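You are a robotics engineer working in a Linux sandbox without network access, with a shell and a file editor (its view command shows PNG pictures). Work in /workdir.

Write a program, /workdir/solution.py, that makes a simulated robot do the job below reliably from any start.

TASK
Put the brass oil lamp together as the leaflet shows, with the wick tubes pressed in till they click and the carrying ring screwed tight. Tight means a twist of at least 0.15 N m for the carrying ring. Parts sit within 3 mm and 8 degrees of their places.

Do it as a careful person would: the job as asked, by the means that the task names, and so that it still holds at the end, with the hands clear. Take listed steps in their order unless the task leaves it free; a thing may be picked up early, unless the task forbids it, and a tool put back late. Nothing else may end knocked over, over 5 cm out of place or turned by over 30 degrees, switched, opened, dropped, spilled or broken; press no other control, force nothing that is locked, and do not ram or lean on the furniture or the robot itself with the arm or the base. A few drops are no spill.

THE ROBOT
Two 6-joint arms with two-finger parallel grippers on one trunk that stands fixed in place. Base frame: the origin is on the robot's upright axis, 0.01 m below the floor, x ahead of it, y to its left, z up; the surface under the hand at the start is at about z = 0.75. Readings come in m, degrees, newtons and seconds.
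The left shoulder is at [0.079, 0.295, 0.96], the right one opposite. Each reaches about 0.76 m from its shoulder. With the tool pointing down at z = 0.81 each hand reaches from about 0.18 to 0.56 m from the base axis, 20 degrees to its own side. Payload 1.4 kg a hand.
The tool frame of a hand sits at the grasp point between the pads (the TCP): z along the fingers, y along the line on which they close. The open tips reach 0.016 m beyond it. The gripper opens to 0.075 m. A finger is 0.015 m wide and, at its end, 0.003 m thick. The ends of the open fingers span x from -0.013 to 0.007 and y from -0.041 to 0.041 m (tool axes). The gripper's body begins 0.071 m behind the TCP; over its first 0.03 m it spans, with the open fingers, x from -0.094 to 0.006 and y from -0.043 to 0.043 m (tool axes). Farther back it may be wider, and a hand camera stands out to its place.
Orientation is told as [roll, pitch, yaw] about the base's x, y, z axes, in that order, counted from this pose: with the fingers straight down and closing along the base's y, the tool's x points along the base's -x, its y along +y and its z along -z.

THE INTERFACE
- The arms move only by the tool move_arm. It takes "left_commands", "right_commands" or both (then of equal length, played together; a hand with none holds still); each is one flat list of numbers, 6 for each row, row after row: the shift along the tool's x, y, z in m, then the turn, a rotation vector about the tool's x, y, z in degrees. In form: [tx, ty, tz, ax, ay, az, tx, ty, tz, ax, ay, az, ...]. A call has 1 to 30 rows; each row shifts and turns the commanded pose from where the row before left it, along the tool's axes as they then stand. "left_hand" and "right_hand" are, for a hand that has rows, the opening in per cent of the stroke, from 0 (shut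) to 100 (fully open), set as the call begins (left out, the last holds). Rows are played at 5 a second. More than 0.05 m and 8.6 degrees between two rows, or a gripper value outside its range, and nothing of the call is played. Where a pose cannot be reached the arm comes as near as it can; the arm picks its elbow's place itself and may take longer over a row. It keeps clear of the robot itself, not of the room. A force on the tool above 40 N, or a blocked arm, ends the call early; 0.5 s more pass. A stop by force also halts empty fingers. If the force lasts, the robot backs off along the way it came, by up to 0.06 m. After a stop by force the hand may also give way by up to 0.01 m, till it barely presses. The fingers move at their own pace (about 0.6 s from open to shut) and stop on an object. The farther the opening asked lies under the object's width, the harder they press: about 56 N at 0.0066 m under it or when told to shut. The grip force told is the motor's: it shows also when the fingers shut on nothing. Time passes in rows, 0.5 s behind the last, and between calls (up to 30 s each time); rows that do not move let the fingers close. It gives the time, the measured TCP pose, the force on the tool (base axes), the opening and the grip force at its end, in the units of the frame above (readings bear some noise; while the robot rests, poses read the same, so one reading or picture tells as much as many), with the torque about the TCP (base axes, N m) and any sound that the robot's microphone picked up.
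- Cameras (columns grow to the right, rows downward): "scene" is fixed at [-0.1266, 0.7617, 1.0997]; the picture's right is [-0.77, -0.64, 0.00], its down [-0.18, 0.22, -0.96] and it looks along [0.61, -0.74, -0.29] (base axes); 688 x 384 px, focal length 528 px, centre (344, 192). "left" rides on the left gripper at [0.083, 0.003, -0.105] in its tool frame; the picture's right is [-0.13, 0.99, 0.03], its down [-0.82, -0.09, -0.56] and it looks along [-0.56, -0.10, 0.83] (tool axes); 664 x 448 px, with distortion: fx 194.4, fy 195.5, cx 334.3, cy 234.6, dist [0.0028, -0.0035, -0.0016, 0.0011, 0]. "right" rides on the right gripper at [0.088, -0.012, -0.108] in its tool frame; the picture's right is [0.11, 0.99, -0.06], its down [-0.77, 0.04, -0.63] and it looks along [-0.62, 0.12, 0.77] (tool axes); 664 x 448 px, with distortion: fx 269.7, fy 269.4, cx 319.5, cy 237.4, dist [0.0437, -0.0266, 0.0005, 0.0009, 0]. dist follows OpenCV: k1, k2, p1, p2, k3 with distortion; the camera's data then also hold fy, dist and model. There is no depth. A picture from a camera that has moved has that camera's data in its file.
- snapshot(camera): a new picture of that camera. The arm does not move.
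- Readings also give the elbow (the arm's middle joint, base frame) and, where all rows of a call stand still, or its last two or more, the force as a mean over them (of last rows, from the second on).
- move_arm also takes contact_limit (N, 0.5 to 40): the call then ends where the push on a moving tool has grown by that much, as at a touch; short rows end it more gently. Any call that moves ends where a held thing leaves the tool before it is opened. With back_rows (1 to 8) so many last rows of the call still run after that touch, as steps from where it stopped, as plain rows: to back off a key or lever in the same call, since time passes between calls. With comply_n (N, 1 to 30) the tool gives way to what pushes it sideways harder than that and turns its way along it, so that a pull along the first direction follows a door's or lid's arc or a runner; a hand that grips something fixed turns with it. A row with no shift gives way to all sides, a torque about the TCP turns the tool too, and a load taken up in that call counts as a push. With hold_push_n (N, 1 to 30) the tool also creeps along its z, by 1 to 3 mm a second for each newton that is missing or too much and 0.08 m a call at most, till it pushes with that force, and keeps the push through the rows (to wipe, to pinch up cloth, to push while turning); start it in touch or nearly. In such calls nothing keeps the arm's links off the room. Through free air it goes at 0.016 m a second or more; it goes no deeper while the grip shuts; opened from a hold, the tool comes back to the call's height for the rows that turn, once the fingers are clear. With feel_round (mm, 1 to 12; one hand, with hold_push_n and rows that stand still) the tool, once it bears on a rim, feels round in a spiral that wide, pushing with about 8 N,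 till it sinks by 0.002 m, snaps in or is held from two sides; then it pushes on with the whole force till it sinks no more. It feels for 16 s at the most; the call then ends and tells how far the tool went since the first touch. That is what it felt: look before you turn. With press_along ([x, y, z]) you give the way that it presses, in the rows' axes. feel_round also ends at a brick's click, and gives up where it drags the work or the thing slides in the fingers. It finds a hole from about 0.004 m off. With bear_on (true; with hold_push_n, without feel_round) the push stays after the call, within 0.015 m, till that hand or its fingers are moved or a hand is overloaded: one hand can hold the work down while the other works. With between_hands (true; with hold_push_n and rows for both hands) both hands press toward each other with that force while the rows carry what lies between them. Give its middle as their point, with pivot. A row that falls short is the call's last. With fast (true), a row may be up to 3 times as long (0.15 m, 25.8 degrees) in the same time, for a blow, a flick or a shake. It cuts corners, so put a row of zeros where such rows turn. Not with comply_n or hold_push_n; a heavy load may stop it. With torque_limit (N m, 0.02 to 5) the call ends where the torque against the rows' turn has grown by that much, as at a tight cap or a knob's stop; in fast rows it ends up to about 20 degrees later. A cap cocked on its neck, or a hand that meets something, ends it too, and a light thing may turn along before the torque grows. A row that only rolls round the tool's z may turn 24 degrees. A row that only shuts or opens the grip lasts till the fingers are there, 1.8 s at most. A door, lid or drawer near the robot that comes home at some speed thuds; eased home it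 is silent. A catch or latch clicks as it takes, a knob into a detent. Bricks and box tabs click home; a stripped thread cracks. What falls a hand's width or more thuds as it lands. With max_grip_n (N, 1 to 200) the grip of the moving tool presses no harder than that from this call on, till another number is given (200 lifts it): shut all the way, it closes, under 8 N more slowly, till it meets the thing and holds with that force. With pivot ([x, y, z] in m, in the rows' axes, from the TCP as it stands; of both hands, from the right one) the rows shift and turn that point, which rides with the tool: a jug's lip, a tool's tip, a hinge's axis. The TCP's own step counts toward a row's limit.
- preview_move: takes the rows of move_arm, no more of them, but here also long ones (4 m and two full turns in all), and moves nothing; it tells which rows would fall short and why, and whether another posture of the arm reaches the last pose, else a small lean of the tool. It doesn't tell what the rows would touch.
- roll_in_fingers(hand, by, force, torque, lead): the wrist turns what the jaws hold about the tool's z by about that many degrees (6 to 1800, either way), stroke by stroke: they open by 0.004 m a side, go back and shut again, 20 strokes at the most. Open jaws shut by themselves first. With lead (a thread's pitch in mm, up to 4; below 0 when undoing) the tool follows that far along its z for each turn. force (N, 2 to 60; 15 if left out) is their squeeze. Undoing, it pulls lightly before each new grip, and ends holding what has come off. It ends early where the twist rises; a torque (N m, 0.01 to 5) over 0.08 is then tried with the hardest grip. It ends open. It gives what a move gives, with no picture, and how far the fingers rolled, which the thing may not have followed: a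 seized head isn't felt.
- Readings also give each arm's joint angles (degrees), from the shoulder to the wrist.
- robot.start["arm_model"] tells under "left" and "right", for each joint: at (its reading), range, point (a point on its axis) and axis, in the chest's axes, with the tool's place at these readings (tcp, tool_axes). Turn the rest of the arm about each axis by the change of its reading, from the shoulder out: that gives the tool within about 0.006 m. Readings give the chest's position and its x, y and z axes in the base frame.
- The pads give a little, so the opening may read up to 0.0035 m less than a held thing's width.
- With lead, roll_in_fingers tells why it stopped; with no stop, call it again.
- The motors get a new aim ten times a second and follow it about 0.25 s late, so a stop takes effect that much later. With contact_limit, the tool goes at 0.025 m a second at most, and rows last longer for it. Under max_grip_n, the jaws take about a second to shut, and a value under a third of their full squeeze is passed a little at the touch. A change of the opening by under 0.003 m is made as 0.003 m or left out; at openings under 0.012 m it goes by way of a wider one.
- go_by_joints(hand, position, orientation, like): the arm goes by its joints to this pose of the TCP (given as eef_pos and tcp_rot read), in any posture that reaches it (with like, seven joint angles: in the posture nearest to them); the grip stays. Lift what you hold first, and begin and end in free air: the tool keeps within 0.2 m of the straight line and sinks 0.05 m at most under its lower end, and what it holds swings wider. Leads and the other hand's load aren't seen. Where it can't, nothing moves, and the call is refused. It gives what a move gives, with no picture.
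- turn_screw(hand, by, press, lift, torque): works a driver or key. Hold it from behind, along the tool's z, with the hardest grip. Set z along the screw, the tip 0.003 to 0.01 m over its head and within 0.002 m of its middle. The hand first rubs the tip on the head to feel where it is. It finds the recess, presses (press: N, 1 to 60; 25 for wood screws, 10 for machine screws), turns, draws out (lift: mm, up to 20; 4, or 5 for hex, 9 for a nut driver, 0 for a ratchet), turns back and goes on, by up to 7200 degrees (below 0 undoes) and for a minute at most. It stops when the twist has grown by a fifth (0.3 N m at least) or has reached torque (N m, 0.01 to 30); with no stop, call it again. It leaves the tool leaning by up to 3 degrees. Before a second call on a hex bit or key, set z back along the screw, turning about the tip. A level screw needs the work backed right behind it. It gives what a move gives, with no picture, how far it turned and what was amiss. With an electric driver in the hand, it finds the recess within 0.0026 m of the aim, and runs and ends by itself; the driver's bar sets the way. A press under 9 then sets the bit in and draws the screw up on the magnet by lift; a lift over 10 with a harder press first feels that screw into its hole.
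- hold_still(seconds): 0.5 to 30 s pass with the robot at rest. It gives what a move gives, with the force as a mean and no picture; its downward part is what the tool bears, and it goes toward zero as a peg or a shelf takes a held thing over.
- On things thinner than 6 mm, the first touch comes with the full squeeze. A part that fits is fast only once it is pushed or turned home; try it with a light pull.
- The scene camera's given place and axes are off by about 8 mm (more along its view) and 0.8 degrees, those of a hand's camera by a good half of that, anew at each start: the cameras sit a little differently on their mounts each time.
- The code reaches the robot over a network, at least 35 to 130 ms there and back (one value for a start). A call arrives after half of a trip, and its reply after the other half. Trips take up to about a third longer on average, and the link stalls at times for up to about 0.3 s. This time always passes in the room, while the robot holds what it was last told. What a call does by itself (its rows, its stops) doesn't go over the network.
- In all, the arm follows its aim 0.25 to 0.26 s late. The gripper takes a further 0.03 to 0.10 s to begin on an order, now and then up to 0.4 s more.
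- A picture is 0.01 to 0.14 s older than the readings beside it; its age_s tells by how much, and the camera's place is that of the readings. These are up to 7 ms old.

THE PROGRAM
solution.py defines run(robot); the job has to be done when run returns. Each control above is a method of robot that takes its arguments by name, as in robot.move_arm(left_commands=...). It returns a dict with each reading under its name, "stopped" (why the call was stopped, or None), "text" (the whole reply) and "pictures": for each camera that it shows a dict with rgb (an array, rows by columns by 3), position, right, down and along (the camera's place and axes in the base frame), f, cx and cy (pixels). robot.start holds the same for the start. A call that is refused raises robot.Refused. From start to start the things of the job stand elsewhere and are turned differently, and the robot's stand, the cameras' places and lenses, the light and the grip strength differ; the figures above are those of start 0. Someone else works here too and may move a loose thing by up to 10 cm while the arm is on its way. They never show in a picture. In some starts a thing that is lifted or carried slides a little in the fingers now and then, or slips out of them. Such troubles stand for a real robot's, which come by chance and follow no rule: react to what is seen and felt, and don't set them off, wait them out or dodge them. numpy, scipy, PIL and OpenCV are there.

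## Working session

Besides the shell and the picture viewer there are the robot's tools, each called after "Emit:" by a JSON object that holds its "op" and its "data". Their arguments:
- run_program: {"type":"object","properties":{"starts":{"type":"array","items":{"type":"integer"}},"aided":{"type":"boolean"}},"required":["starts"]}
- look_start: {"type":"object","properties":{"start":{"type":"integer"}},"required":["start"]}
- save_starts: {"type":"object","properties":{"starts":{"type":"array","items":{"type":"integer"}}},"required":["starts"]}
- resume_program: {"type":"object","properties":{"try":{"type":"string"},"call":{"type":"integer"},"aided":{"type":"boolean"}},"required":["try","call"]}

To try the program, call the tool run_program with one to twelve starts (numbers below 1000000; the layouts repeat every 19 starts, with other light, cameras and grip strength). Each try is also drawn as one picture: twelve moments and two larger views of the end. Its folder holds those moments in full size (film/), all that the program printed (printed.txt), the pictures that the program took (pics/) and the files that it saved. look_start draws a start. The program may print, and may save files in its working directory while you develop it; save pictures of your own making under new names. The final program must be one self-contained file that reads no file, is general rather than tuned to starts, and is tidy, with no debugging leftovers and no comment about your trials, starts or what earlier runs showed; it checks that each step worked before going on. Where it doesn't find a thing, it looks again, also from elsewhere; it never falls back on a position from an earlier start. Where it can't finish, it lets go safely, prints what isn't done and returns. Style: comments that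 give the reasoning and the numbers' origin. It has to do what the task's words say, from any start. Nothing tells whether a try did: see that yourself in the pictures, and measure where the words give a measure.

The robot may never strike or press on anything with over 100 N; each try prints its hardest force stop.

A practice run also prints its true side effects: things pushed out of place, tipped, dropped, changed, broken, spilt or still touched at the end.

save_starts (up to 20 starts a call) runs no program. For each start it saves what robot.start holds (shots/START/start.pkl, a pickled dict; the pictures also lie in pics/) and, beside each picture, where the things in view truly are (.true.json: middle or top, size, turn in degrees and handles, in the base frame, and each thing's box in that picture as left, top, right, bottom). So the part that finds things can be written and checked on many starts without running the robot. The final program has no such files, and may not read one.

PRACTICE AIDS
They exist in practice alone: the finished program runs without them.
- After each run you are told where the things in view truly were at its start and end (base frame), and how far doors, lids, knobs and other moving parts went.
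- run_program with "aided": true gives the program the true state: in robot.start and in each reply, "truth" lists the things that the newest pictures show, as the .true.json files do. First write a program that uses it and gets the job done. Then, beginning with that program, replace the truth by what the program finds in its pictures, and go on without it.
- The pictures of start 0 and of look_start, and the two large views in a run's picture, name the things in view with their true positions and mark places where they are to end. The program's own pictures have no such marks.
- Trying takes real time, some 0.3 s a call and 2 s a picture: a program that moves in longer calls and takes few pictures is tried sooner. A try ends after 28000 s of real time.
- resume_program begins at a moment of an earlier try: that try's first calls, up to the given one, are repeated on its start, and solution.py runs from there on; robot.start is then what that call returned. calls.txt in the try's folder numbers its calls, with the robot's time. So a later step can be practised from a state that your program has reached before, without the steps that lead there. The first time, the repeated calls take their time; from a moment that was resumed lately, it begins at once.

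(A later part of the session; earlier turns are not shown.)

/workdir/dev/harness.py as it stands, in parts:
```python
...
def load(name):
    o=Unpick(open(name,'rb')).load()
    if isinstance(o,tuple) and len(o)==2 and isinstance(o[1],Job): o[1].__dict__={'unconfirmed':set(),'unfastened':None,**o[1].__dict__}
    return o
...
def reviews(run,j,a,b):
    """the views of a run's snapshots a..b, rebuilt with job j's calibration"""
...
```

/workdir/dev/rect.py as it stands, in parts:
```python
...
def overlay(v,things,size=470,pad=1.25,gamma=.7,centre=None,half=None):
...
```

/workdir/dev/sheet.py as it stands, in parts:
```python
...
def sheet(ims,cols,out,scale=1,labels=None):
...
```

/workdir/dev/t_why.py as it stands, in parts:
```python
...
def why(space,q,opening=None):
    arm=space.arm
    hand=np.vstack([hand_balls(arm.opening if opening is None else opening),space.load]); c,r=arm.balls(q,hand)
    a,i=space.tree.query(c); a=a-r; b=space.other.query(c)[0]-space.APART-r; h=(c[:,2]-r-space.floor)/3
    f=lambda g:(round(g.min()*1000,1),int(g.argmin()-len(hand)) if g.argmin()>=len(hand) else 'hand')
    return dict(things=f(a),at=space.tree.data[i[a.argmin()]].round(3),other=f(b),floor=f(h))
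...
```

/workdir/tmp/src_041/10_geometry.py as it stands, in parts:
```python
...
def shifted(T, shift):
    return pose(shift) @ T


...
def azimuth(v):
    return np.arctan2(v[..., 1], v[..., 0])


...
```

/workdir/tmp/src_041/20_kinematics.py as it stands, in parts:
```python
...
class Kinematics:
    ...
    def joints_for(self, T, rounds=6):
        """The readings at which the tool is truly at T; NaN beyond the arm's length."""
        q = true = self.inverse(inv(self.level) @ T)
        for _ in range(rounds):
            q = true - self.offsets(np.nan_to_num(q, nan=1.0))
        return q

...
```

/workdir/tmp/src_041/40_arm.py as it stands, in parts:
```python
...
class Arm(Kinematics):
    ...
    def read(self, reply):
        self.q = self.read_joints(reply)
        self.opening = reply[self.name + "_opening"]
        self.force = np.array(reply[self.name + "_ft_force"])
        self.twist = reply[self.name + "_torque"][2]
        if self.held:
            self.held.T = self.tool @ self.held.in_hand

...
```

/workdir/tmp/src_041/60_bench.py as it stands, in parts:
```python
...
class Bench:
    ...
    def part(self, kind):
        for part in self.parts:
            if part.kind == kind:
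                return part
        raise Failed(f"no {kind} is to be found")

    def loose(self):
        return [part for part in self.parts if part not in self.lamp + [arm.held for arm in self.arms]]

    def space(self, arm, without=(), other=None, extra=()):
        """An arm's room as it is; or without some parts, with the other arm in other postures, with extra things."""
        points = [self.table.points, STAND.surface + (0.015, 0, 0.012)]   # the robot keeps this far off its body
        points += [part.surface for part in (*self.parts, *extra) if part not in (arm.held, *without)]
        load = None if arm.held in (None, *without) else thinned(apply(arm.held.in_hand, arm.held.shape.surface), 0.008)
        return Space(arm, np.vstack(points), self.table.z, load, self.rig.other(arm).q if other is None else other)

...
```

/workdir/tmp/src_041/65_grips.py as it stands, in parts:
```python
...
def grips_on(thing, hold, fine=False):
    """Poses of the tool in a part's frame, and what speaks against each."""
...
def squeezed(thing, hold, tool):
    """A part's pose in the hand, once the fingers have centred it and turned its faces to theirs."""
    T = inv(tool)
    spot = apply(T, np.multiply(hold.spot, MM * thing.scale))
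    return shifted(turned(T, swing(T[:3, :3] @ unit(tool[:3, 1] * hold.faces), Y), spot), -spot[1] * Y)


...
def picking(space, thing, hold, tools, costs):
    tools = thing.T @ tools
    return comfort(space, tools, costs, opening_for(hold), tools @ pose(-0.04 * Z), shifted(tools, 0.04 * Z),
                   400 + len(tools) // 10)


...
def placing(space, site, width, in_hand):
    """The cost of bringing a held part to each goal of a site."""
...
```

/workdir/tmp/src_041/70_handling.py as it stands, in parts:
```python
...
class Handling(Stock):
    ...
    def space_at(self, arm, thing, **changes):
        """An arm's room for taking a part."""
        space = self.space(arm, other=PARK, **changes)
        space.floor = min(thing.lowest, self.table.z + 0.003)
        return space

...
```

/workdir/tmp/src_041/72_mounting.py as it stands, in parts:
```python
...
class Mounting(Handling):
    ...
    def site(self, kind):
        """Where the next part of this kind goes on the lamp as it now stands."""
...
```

```bash
cd /workdir && sed -n '/spot/,$p' runs/041_start42/log.txt | cut -c1-190 | grep -v checkpoint | head -60
```

```text
154 261s spot [ 0.36   -0.06    0.7447] 1.0262055243858863 [0.469, 0.384]
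162 284s refit foot [-1.1  0.5 -0.2] [0.64 0.72]
162 284s plan foot [ 0.463 -0.081  0.842] 1 ('left', 0.16, (0, 0, 105), 64, array([ 0.36 , -0.06 ,  0.745]), 0)
168 298s refit foot [-1.  -0.7 -1.3] [0.62 0.72 0.23]
173 304s   arrived [-1.1  0.4  0. ] [ -3.5   4.2 -42.2]
175 307s   closed 0.007 [ -0.2   1.4  -0.1  -7.5   6.7 -10.6]
176 312s   slid [ 11.   6.   1. -10.  -9.  46.] [ 4.3 -2.  -9.4]
177 314s   slid [ 1.  1.  1. -4. -3. 48.] [  3.5   1.6 -10. ]
193 337s foot [ 0.3608 -0.0578  0.7441] [-0.0028 -0.0009  1.    ] 0.955 0.954
199 348s refit baluster [-1.  -0.5 -0.3] [0.52 0.6 ]
199 348s plan baluster [ 0.486 -0.259  0.764] 0 ('right', 0.66, (0, 0, 43), 60, array([ 0.361, -0.058,  0.77 ]), 0)
202 354s refit baluster [ 0.  -0.5  0.1] [0.51 0.61 0.64]
203 356s   arrived [ 0.6 -0.4  1.1] [ -0.9   0.5 -38. ]
205 358s   closed 0.0252 [ 1.  -0.3  2.   2.6 -8.2 -1.9]
206 360s     move_arm {'stopped': 'stopped in row 5 (right hand): the held thing left the tool; the commanded pose is now the measured one', 'stopped in row 5 (right hand)': 'the held thing 
206 360s SETBACK the right arm was stopped: stopped in row 5 (right hand): the held thing left the tool; the commanded pose is now the measured one 
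222 384s    seated baluster 0.06 0.14 [-0.9 -0.4 -1.  -0.1]
222 384s hunt ['baluster'] [ 0.4949 -0.2594]
237 405s     guesses [ 0.489 -0.256  0.763] b0 0.65 b0~ 0.59 b0~ 0.58 b179 0.45 b178~ 0.38 b178~ 0.34 b20~ 0.20 b88 0.18
237 405s     guesses [ 0.487 -0.261  0.788] b0~ 0.60 b177~ 0.33 b13~ 0.25 b19~ 0.22 b2~ 0.20 b0 0.13
237 405s found baluster [ 0.488 -0.256  0.764] 0.65 z -0.3
243 416s refit baluster [-0.  -0.4  0.2] [0.48 0.72]
243 416s plan baluster [ 0.488 -0.256  0.764] 0 ('right', 0.66, (0, 0, 43), 60, array([ 0.361, -0.058,  0.77 ]), 0)
246 424s refit baluster [-0.2  0.1 -0.1] [0.48 0.71 0.56]
249 428s   arrived [-0.1  0.3 -0.1] [ -1.1  -1.1 -39.1]
251 430s   closed 0.0255 [ -0.    0.2  -0.2  -2.8 -17.8  -7.6]
254 438s mass 0.17973519202354415
259 443s measure [-0.2 -1.2 -0.1 15.8  6.1  1.6] lamp [ 0.5 -0.8 -0.3  0.4] [0.63 0.53] [0.67 0.58]
262 446s measure [ 0.1 -0.1 -0.1  1.6  2.8  3.3] lamp [-0.2 -0.7  0.1 -0. ] [0.64 0.58] [0.67 0.64]
268 453s trimmed [-0.4  0.4  2.5 14.1 21.2  2.8]
269 455s entered [-0.2  0.8 -8.1  6.8 47.2  3.8] [-0.4  0.3 -2.5]
271 455s measure [ -0.2  -0.2  -0.  -37.5  -3.7   2.4] lamp [ 0.2 -0.  -0.   0.1] [0.66 0.54] [0.68 0.6 ]
272 457s lowered 0.1283 [-0.3  0.7 -0.4 -4.   1.3  0.6] [0.9 0.4 0.5] 0.0255
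273 459s lowered 0.0963 [-0.4  0.8 -1.7 -5.1  2.7  1.5] [-0.1  0.5  0.2] 0.0252
274 460s lowered 0.0642 [-0.5  0.8 -0.3 -4.5  0.9  1.6] [0.7 1.  0.1] 0.0252
275 462s lowered 0.0321 [-0.5  0.8 -1.3 -5.9  4.5  2.3] [0.1 0.8 0.3] 0.0252
276 464s lowered 0.0 [-0.5  1.  -0.8 -4.9  4.9  2.4] [0.5 0.3 1.7] 0.0252
280 467s    seated baluster 0.55 0.93 [ 0.   0.5 -0.4  0.2]
288 491s refit dish [-0.7  0.7  0.3] [0.85 0.79]
288 491s plan dish [0.542 0.023 0.754] 1 ('left', 0.46, (0, 0, 15), 52, array([ 0.361, -0.059,  0.813]), 0)
291 498s refit dish [ 0.2 -0.3 -0.7] [0.84 0.78 0.59]
294 503s   arrived [-0.3 -0.1  1.1] [ -2.9   2.4 -41.3]
296 505s   closed 0.0196 [-0.8 -0.9  1.   3.4 -9.7  3. ]
299 511s mass 0.2084962503555562
305 517s measure [ 0.7 -1.  -1.3  4.7 11.6 -0.7] lamp [-0.6  1.   0.6 -0.4] [0.78 0.61] [0.78 0.52]
308 519s measure [-0.4 -0.2 -0.1  0.4 -0.3 -0.6] lamp [-0.   0.6 -0.7 -0.4] [0.78 0.66] [0.79 0.61]
309 520s trimmed [-0.2 -0.7  3.3 -4.7 10.7 -3.6]
310 522s entered [ 0.5  0.5 -5.5 11.4 21.1 -0.4] [-0.4  0.4 -1.2]
312 522s measure [-0.7 -0.2  0.1  0.9 -0.7 -0.4] lamp [ 0.2  0.3 -0.  -0.1] [0.78 0.73] [0.77 0.57]
313 524s lowered 0.0881 [ 0.4  0.6  2.1 -2.   4.3  4.6] [-0.4 -1.3 -0.4] 0.0196
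314 526s lowered 0.0588 [ 0.1 -0.   1.9 -5.6  4.1  1. ] [ 0.1 -0.1  0. ] 0.0196
315 528s lowered 0.0294 [ 0.9  0.7  0.9 -2.4  4.3  5.2] [-0.2 -0.2 -0.3] 0.0196
316 530s lowered 0.0 [ 0.5  0.2  0.7 -2.8  6.7  2. ] [ 0.3 -0.6 -0.8] 0.0196
320 532s    seated dish 0.7 0.94 [-0.8 -0.8 -0.2  0. ]
328 548s refit ball [-0.2  0.1  0.1] [0.61 0.54]
328 548s plan ball [ 0.676 -0.271  0.752] 0 ('right', 0.63, (0, 0, 11), 44, array([ 0.361, -0.058,  0.831]), 0)
331 553s refit ball [-0.2  0.1 -0.1] [0.58 0.56 0.4 ]
336 560s   arrived [ 0.6 -0.3  1.7] [  0.   -2.5 -39.5]
338 562s   closed 0.0266 [  0.8  -0.6   1.6 -16.9  -7.4 -11.3]
339 565s     move_arm {'stopped': 'stopped in row 6 (right hand): the held thing left the tool; the commanded pose is now the measured one', 'stopped in row 6 (right hand)': 'the held thing 
```

```bash
cd /workdir && awk '$1>=339 && $1<=640' runs/041_start42/log.txt | cut -c1-170 | grep -vE "checkpoint|measure|lowered|trimmed|entered|guesses|mass" | head -60; grep -nE "thud|plan arm|found arm|doubted" runs/041_start42/log.txt | cut -c1-150
```

```text
355 588s    seated ball 0.08 0.57 [-0.6 -0.6 -0.8 -0. ]
355 588s hunt ['ball'] [ 0.6803 -0.2691]
370 613s    densest 1.59
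382 631s found ball [ 0.664 -0.325  0.752] 0.41 z -0.8
388 646s refit ball [ 0.2  0.  -0. ] [0.4  0.41]
388 646s plan ball [ 0.664 -0.325  0.752] 0 ('right', 0.56, (0, 0, 11), 48, array([ 0.361, -0.058,  0.832]), 0)
391 651s refit ball [-0.1 -0.1 -0. ] [0.4  0.4  0.33]
394 655s   arrived [-0.2  1.2  0.7] [  0.6  -2.5 -39.9]
396 658s   closed 0.0252 [ -0.1   0.8   0.7 -14.3  -3.4 -10.9]
424 692s    seated ball 0.26 0.9 [-0.   0.5  0.3 -0.2]
432 713s doubted arm [ 0.6412 -0.3102  0.7643]
432 713s refit font [-0.6  0.   0.1] [0.56 0.57]
432 713s plan font [ 0.328 -0.323  0.76 ] 0 ('right', 0.24, (0, 0, 22), 32, array([ 0.361, -0.06 ,  0.851]), 0)
435 717s doubted arm [ 0.6412 -0.3102  0.7643]
435 717s refit font [0.2 0.3 0.1] [0.56 0.58 0.52]
436 719s   arrived [0.8 1.  0.1] [ -0.2   1.3 -41.5]
438 721s   closed 0.0536 [ 1.   2.1  0.3 -2.1 -1.2  6.3]
456 744s missed [-1.4  1.8 -0.2  1.  16.3  7.9] [-2.4 -1.3  0.7]
472 761s     move_arm {'heard': 'thud, thud, thud'}
475 763s    seated font 0.61 0.94 [-0.3 -0.6  0.2  5.5]
480 773s doubted arm [ 0.6412 -0.3102  0.7643]
483 780s doubted arm [ 0.6412 -0.3102  0.7643]
483 780s refit arm [-0.8 -0.   0.4] [-0.06 -0.06]
483 780s SETBACK the arm is no longer where it was 
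497 800s    yaw font -1.0 174.1
497 800s hunt ['arm'] [ 0.6404 -0.3102]
512 824s    densest 0.0
512 824s hunt ['arm'] [ 0.55 -0.24]
527 845s    densest 0.04
527 845s hunt ['arm'] [ 0.55 -0.48]
542 867s    densest 0.06
542 867s hunt ['arm'] [0.55 0.  ]
559 900s    densest 0.17
559 900s hunt ['arm'] [ 0.3  -0.24]
576 932s    densest 0.07
576 932s hunt ['arm'] [ 0.3  -0.48]
591 958s    densest 0.05
591 958s hunt ['arm'] [0.3 0. ]
608 987s    densest 0.09
608 987s hunt ['arm'] [0.55 0.24]
623 1015s    densest 0.03
623 1015s hunt ['arm'] [0.3  0.24]
638 1038s    densest 0.02
638 1038s hunt ['arm'] [0.55 0.48]
9:68 104s found arm [ 0.641 -0.31   0.762] 0.54 z -3.4
140:432 713s doubted arm [ 0.6412 -0.3102  0.7643]
143:435 717s doubted arm [ 0.6412 -0.3102  0.7643]
161:472 761s     move_arm {'heard': 'thud, thud, thud'}
164:480 773s doubted arm [ 0.6412 -0.3102  0.7643]
165:483 780s doubted arm [ 0.6412 -0.3102  0.7643]
465:1351 2244s     move_arm {'stopped': 'stopped in row 9 (right hand): the held thing left the tool; the commanded pose is now the measured one', 'he
```

View /workdir/runs/041_start42/film.png

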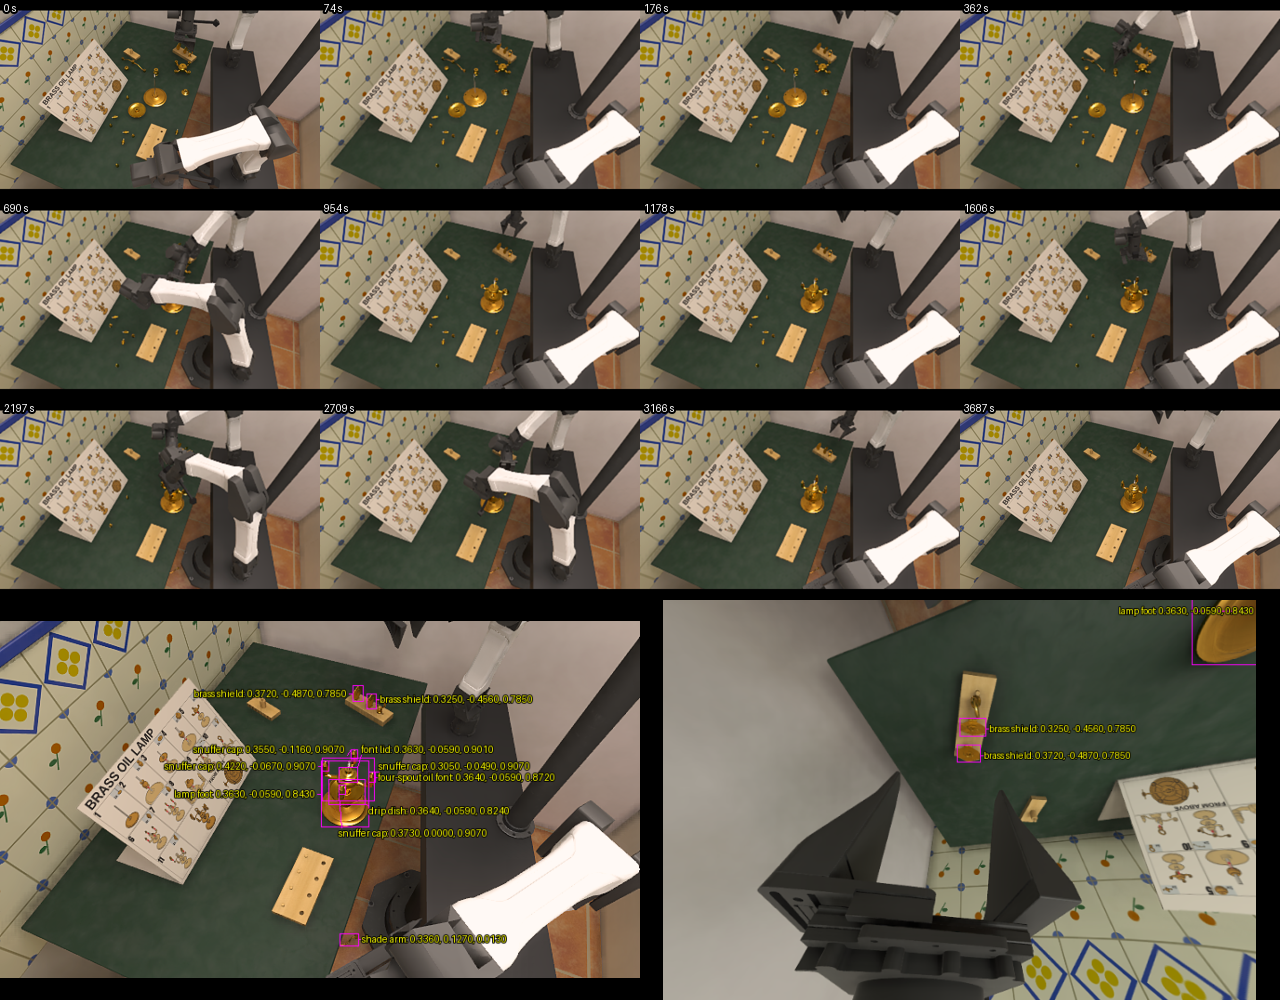

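```bash
cd /workdir/dev && python - <<'EOF'
from rect import *
R='/workdir/runs/041_start42/'
j=load(R+'ck_setback2.pkl')[1]
vs=reviews('041_start42',j,376,440); print([(v.n,v.arm.name) for v in vs])
p=np.array([.655,-.32,.76])
a=j.part('arm')
ims=[overlay(v,[a],380,centre=p,half=.07) for v in vs if v.n in(379,382,388,391)]+[cv2.resize(v.rgb[::-1,::-1,::-1][:,108:556],(380,380)) for v in vs if v.n>392][:4]
sheet(ims,4,'/workdir/tmp/s.png')
EOF
```

```text
[(376, 'right'), (379, 'right'), (382, 'right'), (385, 'right'), (388, 'right'), (391, 'right'), (400, 'right'), (404, 'right'), (405, 'left'), (407, 'right'), (408, 'left'), (416, 'right'), (417, 'left'), (423, 'left'), (424, 'right'), (429, 'right'), (432, 'right'), (435, 'right')]
```

View /workdir/tmp/s.png

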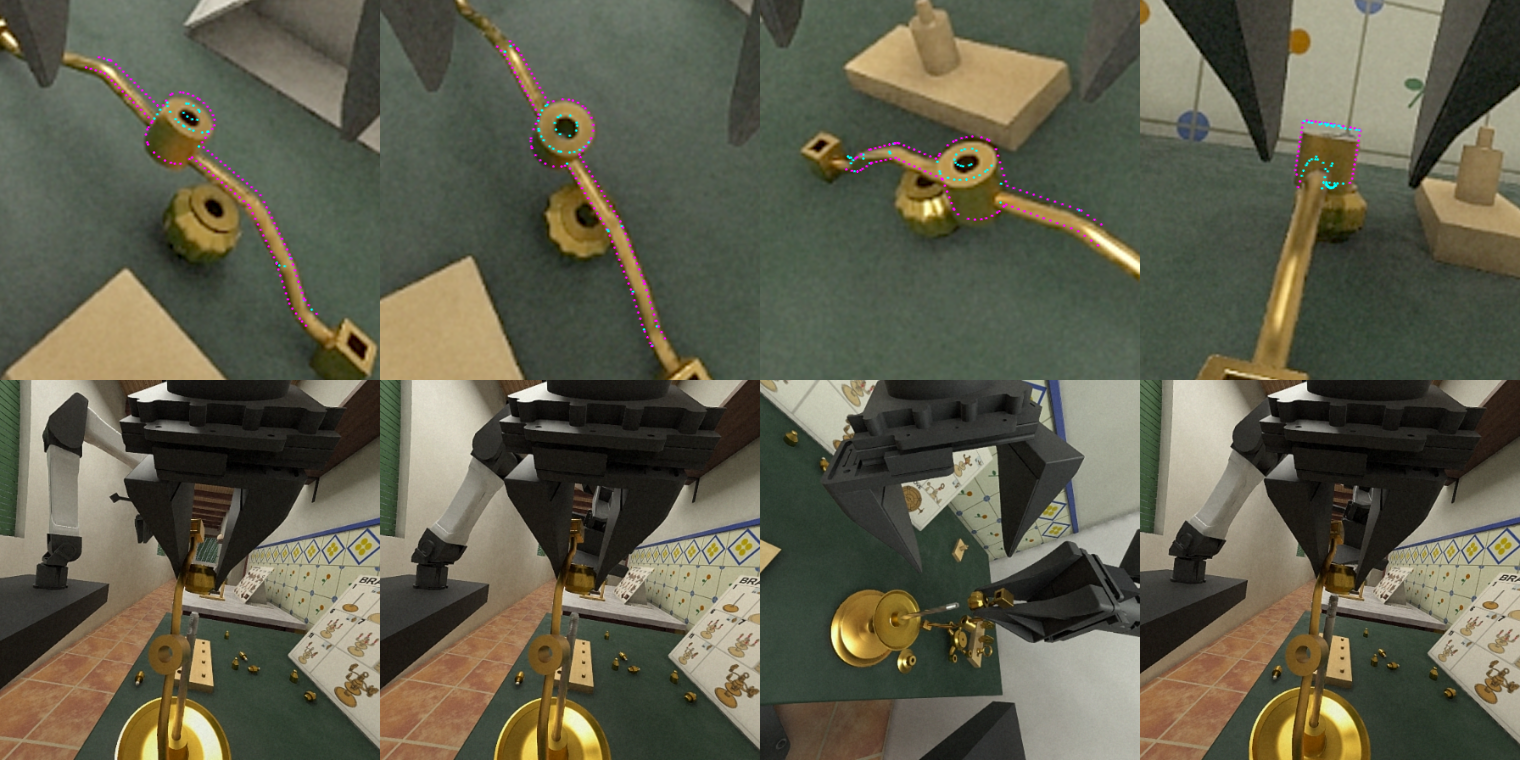

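```bash
cd /workdir; for s in 44 42; do echo == $s; grep -B12 -A2 -m1 "cannot be put" runs/041_start$s/log.txt | cut -c1-150; done; echo == 44 shield;  grep -B22 -m1 "shield does not go" runs/041_start44/log.txt | grep -E "trimmed|missed" | cut -c1-150; echo == 46;  grep -B9 -A8 -m1 "does not click" runs/041_start46/log.txt | cut -c1-150 | grep -v checkpoint;  sed -n '/plan arm/,/seated arm/p' runs/041_start46/log.txt | grep -E "plan|trimmed|missed|RETRY|sought|lowered" | cut -c1-130; grep -B8 -A8 "no way to get" runs/041_start46/log.txt | cut -c1-150 | grep -v checkpoint
```

```text
== 44
551 960s refit tube [ 0.1  0.2 -0.1] [0.42 0.3  0.25]
553 964s   arrived [-1.   0.  -0.4] [  0.6  -1.4 -41.8]
555 966s   closed 0.0145 [-1.9  0.6 -0.3 -8.6 -0.9  7.9]
571 997s refit tube [-3.2  2.2 -0. ] [0.51 0.49]
571 997s plan tube [0.324 0.074 0.754] 90 ('left', 5.37, (0, 0, 15.5), 92, array([ 0.34 , -0.056,  0.875]), 0)
574 1005s refit tube [-0.1 -0.1 -0. ] [0.54 0.46 0.67]
576 1009s   arrived [ 0.2 -0.5  0.9] [  3.2  -0.9 -39.4]
578 1011s   closed 0.0161 [ 0.4 -0.6  0.9  2.5 -2.9 -4.8]
581 1019s mass 0.02864459119712891
587 1025s measure [ 0.3 -0.3  1.1 20.9 39.2  0. ] lamp [   3.2   -1.8    1.3 -135. ] [0.24 0.2 ] [0.37 0.59]
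587 1025s RETRY a straight move is out of the left arm's reach
607 1064s    yaw font -2.0 73.4
607 1064s RETRY the tube cannot be put in as it is held
626 1097s    yaw font -1.0 73.4
626 1097s RETRY the tube cannot be put in as it is held
== 42
715 1165s   bearing [ 1.1 -0.5  0.1  6.9  2.6 -5.3] [2.1 1.4 4.6]
716 1169s     move_arm {'heard': 'snap'}
716 1169s   pushed 14 [ 1.1 -1.  -0.9  6.9  4.9 -6.7] [-0.3 -0.7  2.8] 0.007
718 1172s checkpoint 06 rss 447 117 cpu 138 06:26
718 1172s plan tube [0.572 0.157 0.75 ] 90 None
718 1172s plan tube [0.65  0.081 0.75 ] 90 None
718 1172s plan tube [0.571 0.209 0.75 ] 90 ('left', 2.81, (0, 0, 15.5), 90, array([ 0.366, -0.   ,  0.873]), 0)
727 1190s refit tube [-0.2  0.1  0.2] [0.55 0.51]
727 1190s plan tube [0.571 0.209 0.751] 90 ('left', 2.93, (0, 0, 15.5), 90, array([ 0.366, -0.   ,  0.873]), 0)
730 1196s refit tube [-0.2 -0.2  0.1] [0.53 0.53 0.45]
733 1200s   arrived [-0.2 -0.6  0.3] [  3.   -0.8 -39.7]
735 1203s   closed 0.0144 [  0.2  -1.3   0.3 -18.5   3.1   0.2]
736 1204s RETRY the tube cannot be put in as it is held
752 1226s    yaw font 0.0 175.1
752 1226s RETRY the tube cannot be put in as it is held
== 44 shield
1203 2076s missed [ -1.8   1.    1.2 -23.   15.6   0.5] [-1.8 -1.9  3.7]
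1211 2085s trimmed [ 0.2  0.4  2.6  5.8 -5.  10.8]
1214 2086s missed [ 1.5 -0.9  1.1 13.2 -8.9 11.1] [-2.4 -2.2  3.3]
1223 2097s trimmed [-0.1  0.6  4.1  1.1 -1.  -4.5]
1226 2099s missed [ -1.8   1.7   1.1 -16.3   7.2  -1.6] [-0.1 -0.9  4.2]
1235 2109s trimmed [ 0.5  0.6  2.4  3.8 -6.3  4.7]
1238 2111s missed [  1.3   0.5   0.8  13.1 -10.6   9.8] [-1.8 -2.3  2.9]
1246 2120s trimmed [ 0.2 -0.1  2.5  2.7  7.3 -1.2]
1249 2122s missed [ -1.1   0.7   1.  -14.6   9.7  -1.9] [-1.4 -3.5  4.5]
== 46
535 885s    seated tube 0.27 0.86 [-0.9 -0.3  1.4  0.1]
535 885s press right 0.0005635673445588149 10.0 [29. 20. 95. 50. 91.  3.]
540 898s   arrived [-0.8 -0.7  0.9] [ -3.   -0.4 -24.7]
542 901s   opening 0.008
543 902s   bearing [-1.6 -3.   0.2 -0.1  4.2 -7.3] [ 0.3 -0.5  4.1]
544 906s   pushed 14 [-2.2 -2.9  0.2  2.5  6.5 -7.6] [-0.6  0.3  3.1] 0.0081
545 910s   pushed 22 [-3.  -2.5  0.3  2.1  8.6 -5.8] [ 0.7 -0.8  3.2] 0.0081
546 914s   pushed 30 [-3.4 -3.1  0.2  5.   8.5 -7.4] [1.2 0.2 2.1] 0.0081
547 918s   pushed 38 [-4.  -3.3  0.2  6.7  8.8 -7.3] [-0.1  0.9  2.4] 0.0081
547 918s SETBACK the tube does not click 
563 940s    yaw font -3.0 79.3
563 940s    seated tube 0.47 0.71 [ 0.6 -0.1  1.2  0.2]
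563 940s press right 0.0005265317118836765 10.0 [29. 20. 95. 50. 91.  3.]
566 947s   arrived [-0.5  0.6  0.1] [ -4.1   0.4 -24.5]
568 949s   opening 0.0074
569 951s   bearing [-1.2 -0.   2.1 -4.1 -1.7 -0.1] [ 0.1 -0.1  3.1]
570 955s   pushed 14 [-2.7 -0.8 -0.1 -7.7  4.  -0.1] [0.4 0.2 1.8] 0.0075
876 1431s plan arm [ 0.666 -0.09   0.762] 0 ('right', 1.4, (0, 0, 35), 40, array([ 0.399, -0.067,  0.887]), 0)
902 1470s trimmed [ 0.   0.4  3.3 -0.4  7.7 -9.5]
905 1472s missed [-0.4  1.7 -1.4 -3.9 21.9 33.2] [-2.9 -2.2  1.5]
914 1481s trimmed [ -0.4  -1.    3.1  -2.9   7.9 -33.7]
917 1483s missed [ -2.1  -0.3  -1.5 -10.5  22.3 -37.3] [-2.1 -2.4  1.4]
925 1492s trimmed [-0.3  0.1  3.6 -5.9  4.  -6.8]
928 1493s missed [  0.2  -1.3  -1.1 -12.5  11.2  -4.3] [-1.4 -1.6  0.9]
936 1502s trimmed [-0.2  0.3  4.1  1.1  4.6 -3.2]
939 1504s missed [-1.   0.4 -1.  -5.5 18.1 -1.8] [-3.3 -2.5  2.2]
948 1513s trimmed [ 2.5  1.5  4.2 10.3 -2.3 -9.2]
951 1515s missed [ 1.2  2.1 -1.  -0.3 11.9 -4.4] [-3.  -2.   1.2]
959 1523s trimmed [  0.1  -0.2   3.3  -5.1   3.6 -12.7]
962 1525s missed [ -0.1  -1.7  -1.  -14.9  12.2  -9.3] [-2.1 -1.   1.2]
968 1531s trimmed [-0.1  0.2  3.4  3.1  1.5 -7.6]
971 1533s missed [-0.3 -0.7 -1.1 -5.9 10.2 -8.5] [-2.2 -2.   1.4]
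971 1533s RETRY the arm does not go in
1004 1595s trimmed [-0.6 -0.1  3.2  5.6 15.7  7.5]
1007 1597s missed [-2.   1.1 -1.4  8.3 26.6 13.3] [-2.3 -2.   3.5]
1016 1606s trimmed [-0.3  0.2  2.2  7.5 14.9  0.7]
1019 1608s missed [ -3.3   2.2  -1.    4.2  22.2 -33.6] [-2.6 -2.2  2.5]
1026 1616s trimmed [  0.7  -0.1   4.1  -1.9 -17.7 -12.7]
1029 1618s missed [  1.3  -3.1  -1.2 -17.6  -5.7 -16.9] [-2.5 -2.4  2.2]
1034 1623s trimmed [-0.2 -0.2  1.8 -0.1 -1.8 -4.9]
1037 1624s missed [ 0.3 -0.3 -1.1 -8.3  5.7 -5.6] [-0.7 -1.4  2.1]
1044 1632s trimmed [ 0.  -0.1  3.1  1.2 -1.4 -2.6]
1047 1634s missed [  0.2  -0.8  -1.2 -10.1   8.3  -3.7] [-2.8 -1.8  3.3]
1053 1640s trimmed [-0.1  0.1  2.9  5.   6.8 -0.6]
1056 1642s missed [-0.9  1.  -1.1 -1.2 17.   4.1] [-2.8 -2.5  2.7]
1062 1648s trimmed [-0.6 -0.1  1.7 -4.   8.5  3. ]
1065 1650s missed [-0.7 -0.6 -1.3 -9.4 16.2  0.3] [-1.5 -1.9  2.1]
1065 1650s RETRY the arm does not go in
1100 1712s trimmed [-0.6  0.2  3.1 10.  15.  17.7]
1104 1716s lowered 0.0 [-0.7 -0.6  0.2 -0.8  5.5  3.9] [ 0.7 -0.7 -0.1] 0.018
1278 2054s lowered 0.0 [ 0.3  0.6 -0.1 -1.5 -0.5  7.3] [3.1 1.3 0.6] 0.0018
1282 2057s    seated shield 0.52 0.82 [-0.1  0.5 -1.4 -4.1]
1290 2072s refit shield [ 1.1  1.1 -2.2] [0.65 0.66]
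1290 2072s plan shield [ 0.473 -0.342  0.781] 0 ('right', 7.5, (0, 0, 45), -8, array([0.356, 0.012, 0.891]), 0)
1290 2072s plan shield [ 0.473 -0.342  0.781] 0 None
1290 2072s plan shield [ 0.473 -0.342  0.781] 0 None
1290 2072s nudge 7.94300394678159 [0.5948 0.8039 0.    ] 0.0
1297 2101s SETBACK there is no way to get hold of the shield 
1311 2124s    yaw font 3.0 72.7
1311 2124s    yaw arm 0.0 119.0
1311 2124s    yaw ring -6.0 -24.6
1311 2124s    seated cap 0.6 0.49 [-1.   2.  -0.4  0.1]
1311 2124s    seated cap 0.58 0.52 [-1.4  2.  -0.4  0.2]
1311 2124s    seated cap 0.45 0.85 [-0.8  2.  -0.   0.4]
1311 2124s    seated cap 0.57 0.78 [-1.5  1.4 -0.   0.3]
```

```bash
cd /workdir/dev && python - <<'EOF'
from t_why import *
j=load('/workdir/runs/041_start46/ck_17.pkl')[1]; t=j.loose()[0]; site=j.site('shield'); arm=j.arms[1]
hold=HOLDS['shield'][0]
print(t.middle,deg(azimuth(t.T[:3,0])),[ (g[:3,3].round(3),deg(azimuth(g[:3,0])).round()) for g in site.goals])
for fine in (False,True):
    tools,costs=grips_on(t,hold,fine); c=picking(j.space_at(arm,t),t,hold,tools,costs); o=np.argsort(c); print('feasible picks',np.isfinite(c).sum())
    there=j.space(arm,[t],other=PARK)
    for k in o[:40:4]:
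        ih=squeezed(t,hold,tools[k]); print(round(c[k],2),'lean',round(deg(np.arctan2(-tools[k][2,0],-tools[k][2,2]))),placing(there,site,hold.width*MM,ih).round(1))
        if k==o[0]:
            for g in site.goals:
                for T in (g@inv(ih),shifted(g@inv(ih),.035*Z)):
                    q=arm.joints_for(T); print('   ',deg(q).round(),why(there,q,.013) if np.isfinite(q).all() else '')
print(deg(arm.low),deg(arm.high))
EOF
cd ..; python - <<'EOF'
import cv2,numpy as np
cv2.imwrite('tmp/s.png',np.vstack([np.hstack([cv2.imread(f'runs/041_start46/show_{n}_arm.png') for n in r]) for r in (('0905','0928'),('1007','1103'))]))
EOF
```

```text
[ 0.4724 -0.3427  0.7834] 58.22501363509241 [(array([0.356, 0.012, 0.891]), np.float64(-151.0)), (array([0.356, 0.012, 0.891]), np.float64(29.0))]
feasible picks 17
6.87 lean 0 [inf inf]
    [  50.   27.   79.   72.   90. -155.] {'things': (np.float64(21.9), 'hand'), 'at': array([0.359, 0.022, 0.904]), 'other': (np.float64(292.4), 9), 'floor': (np.float64(61.6), 'hand')}
    [  50.   27.   70.   80.   90. -155.] {'things': (np.float64(56.9), 'hand'), 'at': array([0.359, 0.022, 0.904]), 'other': (np.float64(290.8), 9), 'floor': (np.float64(73.2), 'hand')}
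    [47. 43. 53. 77. 92. 22.] {'things': (np.float64(21.9), 'hand'), 'at': array([0.354, 0.003, 0.904]), 'other': (np.float64(298.0), 9), 'floor': (np.float64(61.6), 'hand')}
    [46. 48. 35. 90. 92. 21.] {'things': (np.float64(56.9), 'hand'), 'at': array([0.347, 0.015, 0.904]), 'other': (np.float64(302.2), 9), 'floor': (np.float64(73.2), 'hand')}
7.89 lean 10 [ 0. inf]
8.4 lean 40 [inf  0.]
8.43 lean 0 [inf inf]
8.91 lean 48 [inf 0.1]
inf lean 56 [inf 0.1]
inf lean 32 [inf  0.]
inf lean 40 [inf  0.]
inf lean 18 [inf  0.]
inf lean 25 [inf  0.]
feasible picks 2
4.26 lean 30 [inf  0.]
    [  46.   nan   nan   nan   83. -161.] 
    [  46.   nan   nan   nan   83. -161.] 
    [ 51.  15.  97.  35. 102.  23.] {'things': (np.float64(19.7), 'hand'), 'at': array([0.351, 0.017, 0.904]), 'other': (np.float64(285.4), 9), 'floor': (np.float64(60.8), 'hand')}
    [ 51.  15.  89.  43. 102.  23.] {'things': (np.float64(54.7), 'hand'), 'at': array([0.351, 0.017, 0.904]), 'other': (np.float64(286.1), 9), 'floor': (np.float64(72.5), 'hand')}
inf lean 74 [inf 0.8]
inf lean 76 [inf 1.1]
inf lean 71 [inf  1.]
inf lean 72 [inf 0.9]
inf lean 69 [inf 0.4]
inf lean 70 [inf 0.4]
inf lean 70 [inf 0.4]
inf lean 70 [inf 0.5]
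inf lean -26 [inf inf]
[-148.  -88.    2.  -88.    2. -118.] [173. 118. 175.  88. 178. 118.]
```

View /workdir/tmp/s.png

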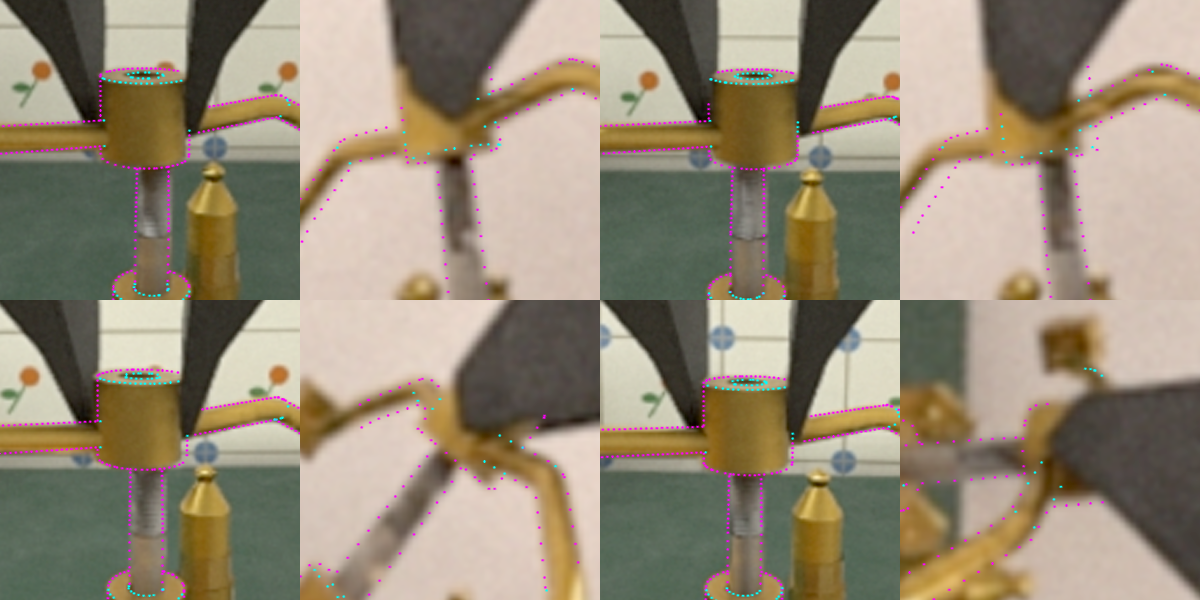

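```bash
cd /workdir && cat src/50_fitting.py; grep -n "def locate" -A26 src/35_calibration.py | cut -d- -f2-; awk '$1>=884 && $1<=930' runs/041_start46/log.txt | grep -E "measure|sought|closed" | cut -c1-150
```

```text
# ---------------------------------------------------------------- fitting
# A thing's pose is the one at which its shape's edges fall on edges in the pictures.

class Outline:
    """The edges of a thing that a view should show, and the picture's edges near them."""

    STEP = 0.5   # pixels between the samples across an edge
    TONES = np.array([[1 / 3, 1 / 3, 1 / 3], [1, 0, -1], [1, -1, 0]])   # hue counts more than gleam

    def __init__(self, view, thing, solids, reach, focus=None):
        shape, T = thing.shape, thing.T
        eye = apply(inv(T), view.place)
        distance = norm(view.place - (thing.middle if focus is None else focus))
        edges = shape.edges(eye, max(2 * distance / view.focal[0], shape.radius / 40 * (focus is None)))
        near = slice(None) if focus is None else norm(apply(T, edges[0]) - focus, axis=1) < 0.06
        points, along, outward, rim = (values[near] for values in edges)
        probes = points + 0.1 * MM * outward
        hit = shape.first_hit(eye, probes)
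        seen = (hit > 1 - 0.5 * MM / distance) & view.inside(view.project(apply(T, points)), 4)
        for solid, U in solids + view.hands:
            if U is not T and seen.any():
                local = inv(U) @ T
                seen[seen] = solid.first_hit(apply(local, eye), apply(local, probes[seen])) > 1 - 1.5 * MM / distance
        self.view, self.points, self.outer = view, apply(T, points[seen]), (np.isinf(hit) & rim)[seen]
        self.pixels = view.project(self.points)
        slope = np.stack([view.project(self.points + 1e-5 * axis) - self.pixels for axis in np.eye(3)], -1) / 1e-5
        tangent = np.einsum("nia,na->ni", slope, along[seen] @ T[:3, :3].T)
        self.normal = unit(tangent[:, ::-1] * (1, -1))
        across = cross(along[seen], points[seen] - eye)
        across *= np.sign((across * outward[seen]).sum(1))[:, None]
        self.by_shift = np.einsum("ni,nia->na", self.normal, slope)
        flip = np.where((self.by_shift * (across @ T[:3, :3].T)).sum(1) < 0, -1, 1)[:, None]
        self.normal, self.by_shift = self.normal * flip, self.by_shift * flip
        self.find_edges(reach)

    def find_edges(self, reach):
        """Each peak of the change in colour is a candidate: the likelier, the stronger it is
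        and, on the outer outline, the more it looks like the end of brass."""
        steps = np.arange(-np.ceil(reach) - 3, np.ceil(reach) + 3.1, self.STEP)
        spots = self.pixels[:, None] + self.normal[:, None] * steps[:, None]
        aside = self.normal[:, None, ::-1] * (0.7, -0.7)
        colour = (sample(self.view.colour, spots + aside) + sample(self.view.colour, spots - aside)) / 2
        tones, brass = colour[..., :3] @ self.TONES.T, colour[..., 3] / 255
        change = norm(tones[:, 4:-2] - tones[:, 2:-4], axis=2)
        before, here, after = change[:, :-2], change[:, 1:-1], change[:, 2:]
        peak = (here > before) & (here >= after)
        drop = np.clip(brass[:, :-8] - brass[:, 8:], 0, 1)
        strength = peak * here ** 2 / (here ** 2 + 9 ** 2)
        merit = strength * np.where(self.outer[:, None], 0.25 + 0.75 * drop, 0.3)
        offsets = steps[4:-4] + self.STEP * peak * (before - after) / (2 * (before + after - 2 * here) - 1e-9)
        best = np.argsort(-merit, 1)[:, :6]
        self.offsets, self.merit = np.take_along_axis(offsets, best, 1), np.take_along_axis(merit, best, 1)
        # Shapes are true to about 0.3 mm.
        width = np.hypot(0.7, 0.3 * MM * norm(self.by_shift, axis=1, keepdims=True))
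        near = np.exp(-0.5 * (offsets / width) ** 2)
        support, contrast = (merit * near).max(1), (strength * near).max(1)
        self.support, self.contrast, self.detail = support[self.outer], contrast[self.outer], contrast[~self.outer]


def freedom(shift=0.0, lift=0.0, tilt=0.0, yaw=0.0, size=0.0):
    """Columns by which a thing may typically be off: three shifts, three turns, and its size."""
    return np.diag([shift, shift, lift, tilt, tilt, yaw, size])


def fit(views, groups, others=(), start=0.004, focus=None):
    """Moves groups of things to where the views show them.

    A group is a list of things that move as one, and its freedom. start is how far off edges
    may be at first.
    Each view may itself be a little off, which cancels between things that it shows together.
    Returns for each group its outlines, and the covariance of its middle's step."""
    solids = lambda: [(t.body, t.T) for t in dict.fromkeys([*others, *(t for things, _ in groups for t in things)])]
    first = np.cumsum([2 * len(views)] + [play.shape[1] for _, play in groups])
    state, middles = np.zeros(first[-1]), [things[0].middle if focus is None else focus for things, _ in groups]
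    ranges = np.array([norm(view.place - middles[0]) for view in views])
    zoom = np.array([view.focal[0] for view in views]) / ranges
    wobble = zoom * np.hypot(0.5 * MM, 0.002 * ranges)
    for share in (1, 0.5, 0.2, 0):
        outlines, rows = [[] for _ in groups], []
        for (g, (things, play)), (v, view) in itertools.product(enumerate(groups), enumerate(views)):
            slack = 0.6 * max(1, start * zoom[v] / 0.6) ** share
            view = view.panned(state[2 * v:2 * v + 2] * wobble[v])
            for thing in things:
                outline = Outline(view, thing, solids(), 2 * slack, focus)
                A = np.zeros((len(outline.points), len(state)))
                A[:, 2 * v:2 * v + 2] = outline.normal * wobble[v]
                lever, pull = outline.points - middles[g], outline.by_shift
                A[:, first[g]:first[g + 1]] = np.c_[pull, cross(lever, pull), (lever * pull).sum(1)] @ play
                outlines[g].append(outline)
                rows.append((A, outline.offsets, outline.merit, np.full((len(A), 1), slack)))
        A, offsets, merit, slack = (np.vstack(column) for column in zip(*rows))
        change = np.zeros(len(state))
        for tighter in (1, 0.85, 0.7, 0.6, 0.5, 0.5):
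            width = np.maximum(0.6, slack * tighter)
            miss = offsets - (A @ change)[:, None]
            weight = merit * np.exp(-0.5 * (miss / width) ** 2)
            # Neighbouring samples share their faults, so each counts for a quarter.
            weight /= (0.15 + weight.sum(1, keepdims=True)) * 4 * width ** 2
            hessian = A.T * weight.sum(1) @ A + np.eye(len(state))
            change += np.linalg.solve(hessian, A.T @ (weight * miss).sum(1) - state - change)
        state += change
        for g, (things, play) in enumerate(groups):
            step = play @ change[first[g]:first[g + 1]]
            for thing in things:
                T = turned(thing.T, step[3:6], middles[g])
                thing.T = shifted(T, step[:3] + step[6] * (T[:3, 3] - middles[g]))
                thing.scale = round(thing.scale + step[6], 3)
            middles[g] = middles[g] + step[:3]
    doubt = np.linalg.inv(hessian)
    return [(found, play @ doubt[a:b, a:b] @ play.T)
            for found, (_, play), a, b in zip(outlines, groups, first, first[1:])]
184:    def locate(self, view):
        """Corrects a new view's pose by the landmarks; returns the correction of each joint."""
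        view.find_features()
        expected = unit(apply(inv(view.T), self.points))[self.point_of]
        near = cKDTree(expected).sparse_distance_matrix(cKDTree(view.bearings), 0.025, output_type="ndarray")
        likeness = (self.descriptors[near["i"]] * view.descriptors[near["j"]]).sum(1)
        near = near[np.argsort(-likeness)[:np.sum(likeness > 0.9)]]
        near = near[np.unique(near["j"], return_index=True)[1]]
        index, feature = self.point_of[near["i"]], near["j"]
        extra = np.zeros(6)
        for slackness in (8, 4, 2, 1.5, 1.5, 1.5) if len(index) >= 10 else ():
            T, _, J = view.arm.camera_model(view.q, view.slack, extra)
            miss, by_point, by_pose = sighting_terms(T[:3, 3], T[:3, :3], self.points[index], view.bearings[feature])
            variance = view.blur[feature] ** 2 + np.einsum("nia,nab,nib->n", by_point, self.doubt[index], by_point)
            weight = 1 / np.sqrt(variance) / (1 + (miss ** 2).sum(1) / variance / slackness ** 2)
            A = (by_pose * weight[:, None, None]).reshape(-1, 6) @ J
            prior = 1 / (1.5 * self.LEFT_OVER) ** 2
            extra -= np.linalg.solve(A.T @ A + np.diag(prior), A.T @ (miss * weight[:, None]).ravel() + prior * extra)
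        view.T = view.arm.camera_model(view.q, view.slack, extra)[0]
        view.support = len(index)   #dev
        return extra
885 1445s   closed 0.0183 [  1.8   0.7   2.6  -4.3 -19.8 -11. ]
893 1459s measure [-1.4  0.3  0.6 -3.2 14.2 12.2] lamp [-0.8  0.2  0.2 -2.1] [0.75 0.48] [0.73 0.51]
896 1462s measure [ -0.9  -0.3   0.6  -6.7   3.8 -10.7] lamp [ 0.2 -0.1  0.   2.1] [0.75 0.45] [0.72 0.59]
905 1472s measure [-0.2  0.2 -0.3  0.3  8.2 39.7] lamp [ 0.  -0.6  0.3 -1.9] [0.69 0.51] [0.65 0.57]
908 1474s measure [ -0.6  -0.5  -0.3  -4.6   2.  -37.4] lamp [-0.2  0.5  0.2 -2.8] [0.72 0.46] [0.71 0.59]
917 1483s measure [-1.1  0.4  0.5 -1.5  2.9 -4.1] lamp [ 0.3 -0.6 -0.6 -0.7] [0.73 0.47] [0.71 0.61]
920 1485s measure [ 0.6 -0.2 -0.5 -0.9  3.1 -2.8] lamp [-0.3  0.1  0.3 -1.3] [0.73 0.44] [0.72 0.57]
928 1493s measure [ 0.5 -0.7  0.3 -1.1 -1.6  1.6] lamp [-0.1  0.9 -0.3 -1.2] [0.76 0.47] [0.73 0.55]
```

```bash
cd /workdir && cat > dev/t_stat.py <<'EOF'
import glob,re,sys,numpy as np
from collections import defaultdict,Counter
T=defaultdict(list); Zs=defaultdict(list); M=defaultdict(list)
vec=lambda l:np.array(re.search(r'\[(.*?)\]',l)[1].split(),float)
for f in sorted(sum((glob.glob(f'/workdir/runs/{r}_*/log.txt') for r in sys.argv[1:]),[])):
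    kind=None; n=0; L=open(f).read().split('\n')
    for k,l in enumerate(L):
        w=l.split()
        if len(w)<4: continue
        if w[2]=='plan': kind=w[3]
        if w[2]=='entered':
            m=next(x for x in L[k+1:] if 'sought' not in x)
            if 'measure' not in m: continue
            z=vec(l)[2]+vec(m)[2]-vec(m.split('lamp')[1])[2]; nx=L[L.index(m,k)+1]
            if 'missed' in nx: n+=1; M[kind].append(z)
            else: T[kind].append(n); n=0; Zs[kind].append(z)
for k in T: print(k,sorted(Counter(T[k]).items()),'\n    in',np.sort(Zs[k])[::-1][:14].round(1),'med',np.median(Zs[k]).round(1),'\n    miss',np.sort(M[k]).round(1)[:24])
EOF
python dev/t_stat.py 039 041
```

```text
baluster [(0, 19), (1, 1), (2, 1)] 
    in [-2.3 -2.5 -4.9 -5.1 -5.4 -7.  -7.4 -7.5 -7.7 -7.7 -7.8 -8.  -8.1 -8.1] med -7.8 
    miss [-2.1 -1.3 -1.2]
dish [(0, 11), (1, 7), (2, 1)] 
    in [-4.  -4.6 -5.4 -5.8 -6.4 -6.7 -6.8 -7.2 -7.2 -7.3 -7.3 -7.6 -7.8 -8.5] med -7.3 
    miss [-1.8 -1.2 -1.2 -1.1 -0.3  0.1  0.1  0.2  0.2]
ball [(0, 17), (1, 2)] 
    in [-5.9 -6.  -6.1 -6.8 -6.8 -7.  -7.1 -7.2 -7.2 -7.2 -7.4 -8.  -8.3 -8.4] med -7.2 
    miss [-0.1  0. ]
font [(0, 14), (1, 4), (2, 1)] 
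    in [-6.1 -6.9 -7.4 -7.6 -7.6 -7.7 -7.8 -7.8 -7.9 -8.1 -8.4 -8.4 -8.5 -9. ] med -8.1 
    miss [-1.6 -0.6 -0.6 -0.2  0.   0.2]
tube [(0, 55), (1, 11), (2, 6), (3, 1), (4, 1), (5, 1), (7, 1), (8, 1), (10, 1), (31, 1), (40, 1)] 
    in [25.8 17.2 -2.3 -2.3 -2.7 -2.7 -2.8 -3.1 -3.2 -3.3 -3.4 -3.4 -3.7 -4.5] med -6.1 
    miss [-2.1 -2.  -2.  -1.9 -1.9 -1.9 -1.8 -1.8 -1.8 -1.6 -1.6 -1.6 -1.4 -1.4
 -1.4 -1.2 -1.2 -1.  -1.  -0.9 -0.9 -0.8 -0.8 -0.6]
cap [(0, 66), (1, 1), (2, 1)] 
    in [-2.6 -2.7 -3.  -3.7 -3.8 -3.9 -4.  -4.4 -4.5 -4.5 -4.5 -4.5 -4.7 -4.8] med -6.6 
    miss [-2.  -1.7  0.5]
lid [(0, 13), (1, 1), (2, 2), (4, 1)] 
    in [-3.8 -4.8 -5.3 -7.1 -7.4 -7.5 -7.8 -8.  -8.1 -8.2 -8.8 -9.  -9.  -9.3] med -8.1 
    miss [-2.1 -2.1 -1.8 -1.6 -1.3 -1.  -0.9 -0.7 -0.6]
arm [(0, 10), (1, 4), (2, 1), (5, 1), (7, 1), (14, 1)] 
    in [-2.3 -2.4 -2.6 -2.9 -3.  -3.1 -3.5 -6.5 -6.6 -6.9 -7.  -7.1 -7.4 -7.6] med -6.8 
    miss [-2.1 -2.1 -2.1 -2.1 -1.9 -1.9 -1.8 -1.7 -1.6 -1.6 -1.6 -1.4 -1.3 -1.3
 -1.3 -1.3 -1.2 -1.2 -1.2 -1.1 -1.1 -1.1 -1.1 -1.1]
ring [(0, 13), (1, 3)] 
    in [-2.4 -3.  -3.2 -5.3 -5.8 -6.2 -6.7 -7.1 -7.3 -7.3 -7.6 -8.2 -8.6 -8.7] med -7.2 
    miss [-2.1 -1.5 -1.3]
shield [(0, 19), (1, 8), (3, 3), (5, 1), (7, 1)] 
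    in [-4.9 -5.8 -6.1 -6.4 -6.7 -6.9 -7.  -7.1 -7.1 -7.4 -7.4 -7.5 -7.6 -7.6] med -8.0 
    miss [-0.8  0.4  0.4  0.5  0.6  0.7  0.7  0.7  0.8  0.8  0.9  0.9  1.   1.
  1.   1.1  1.1  1.1  1.1  1.2  1.2  1.2  1.3  1.3]
```

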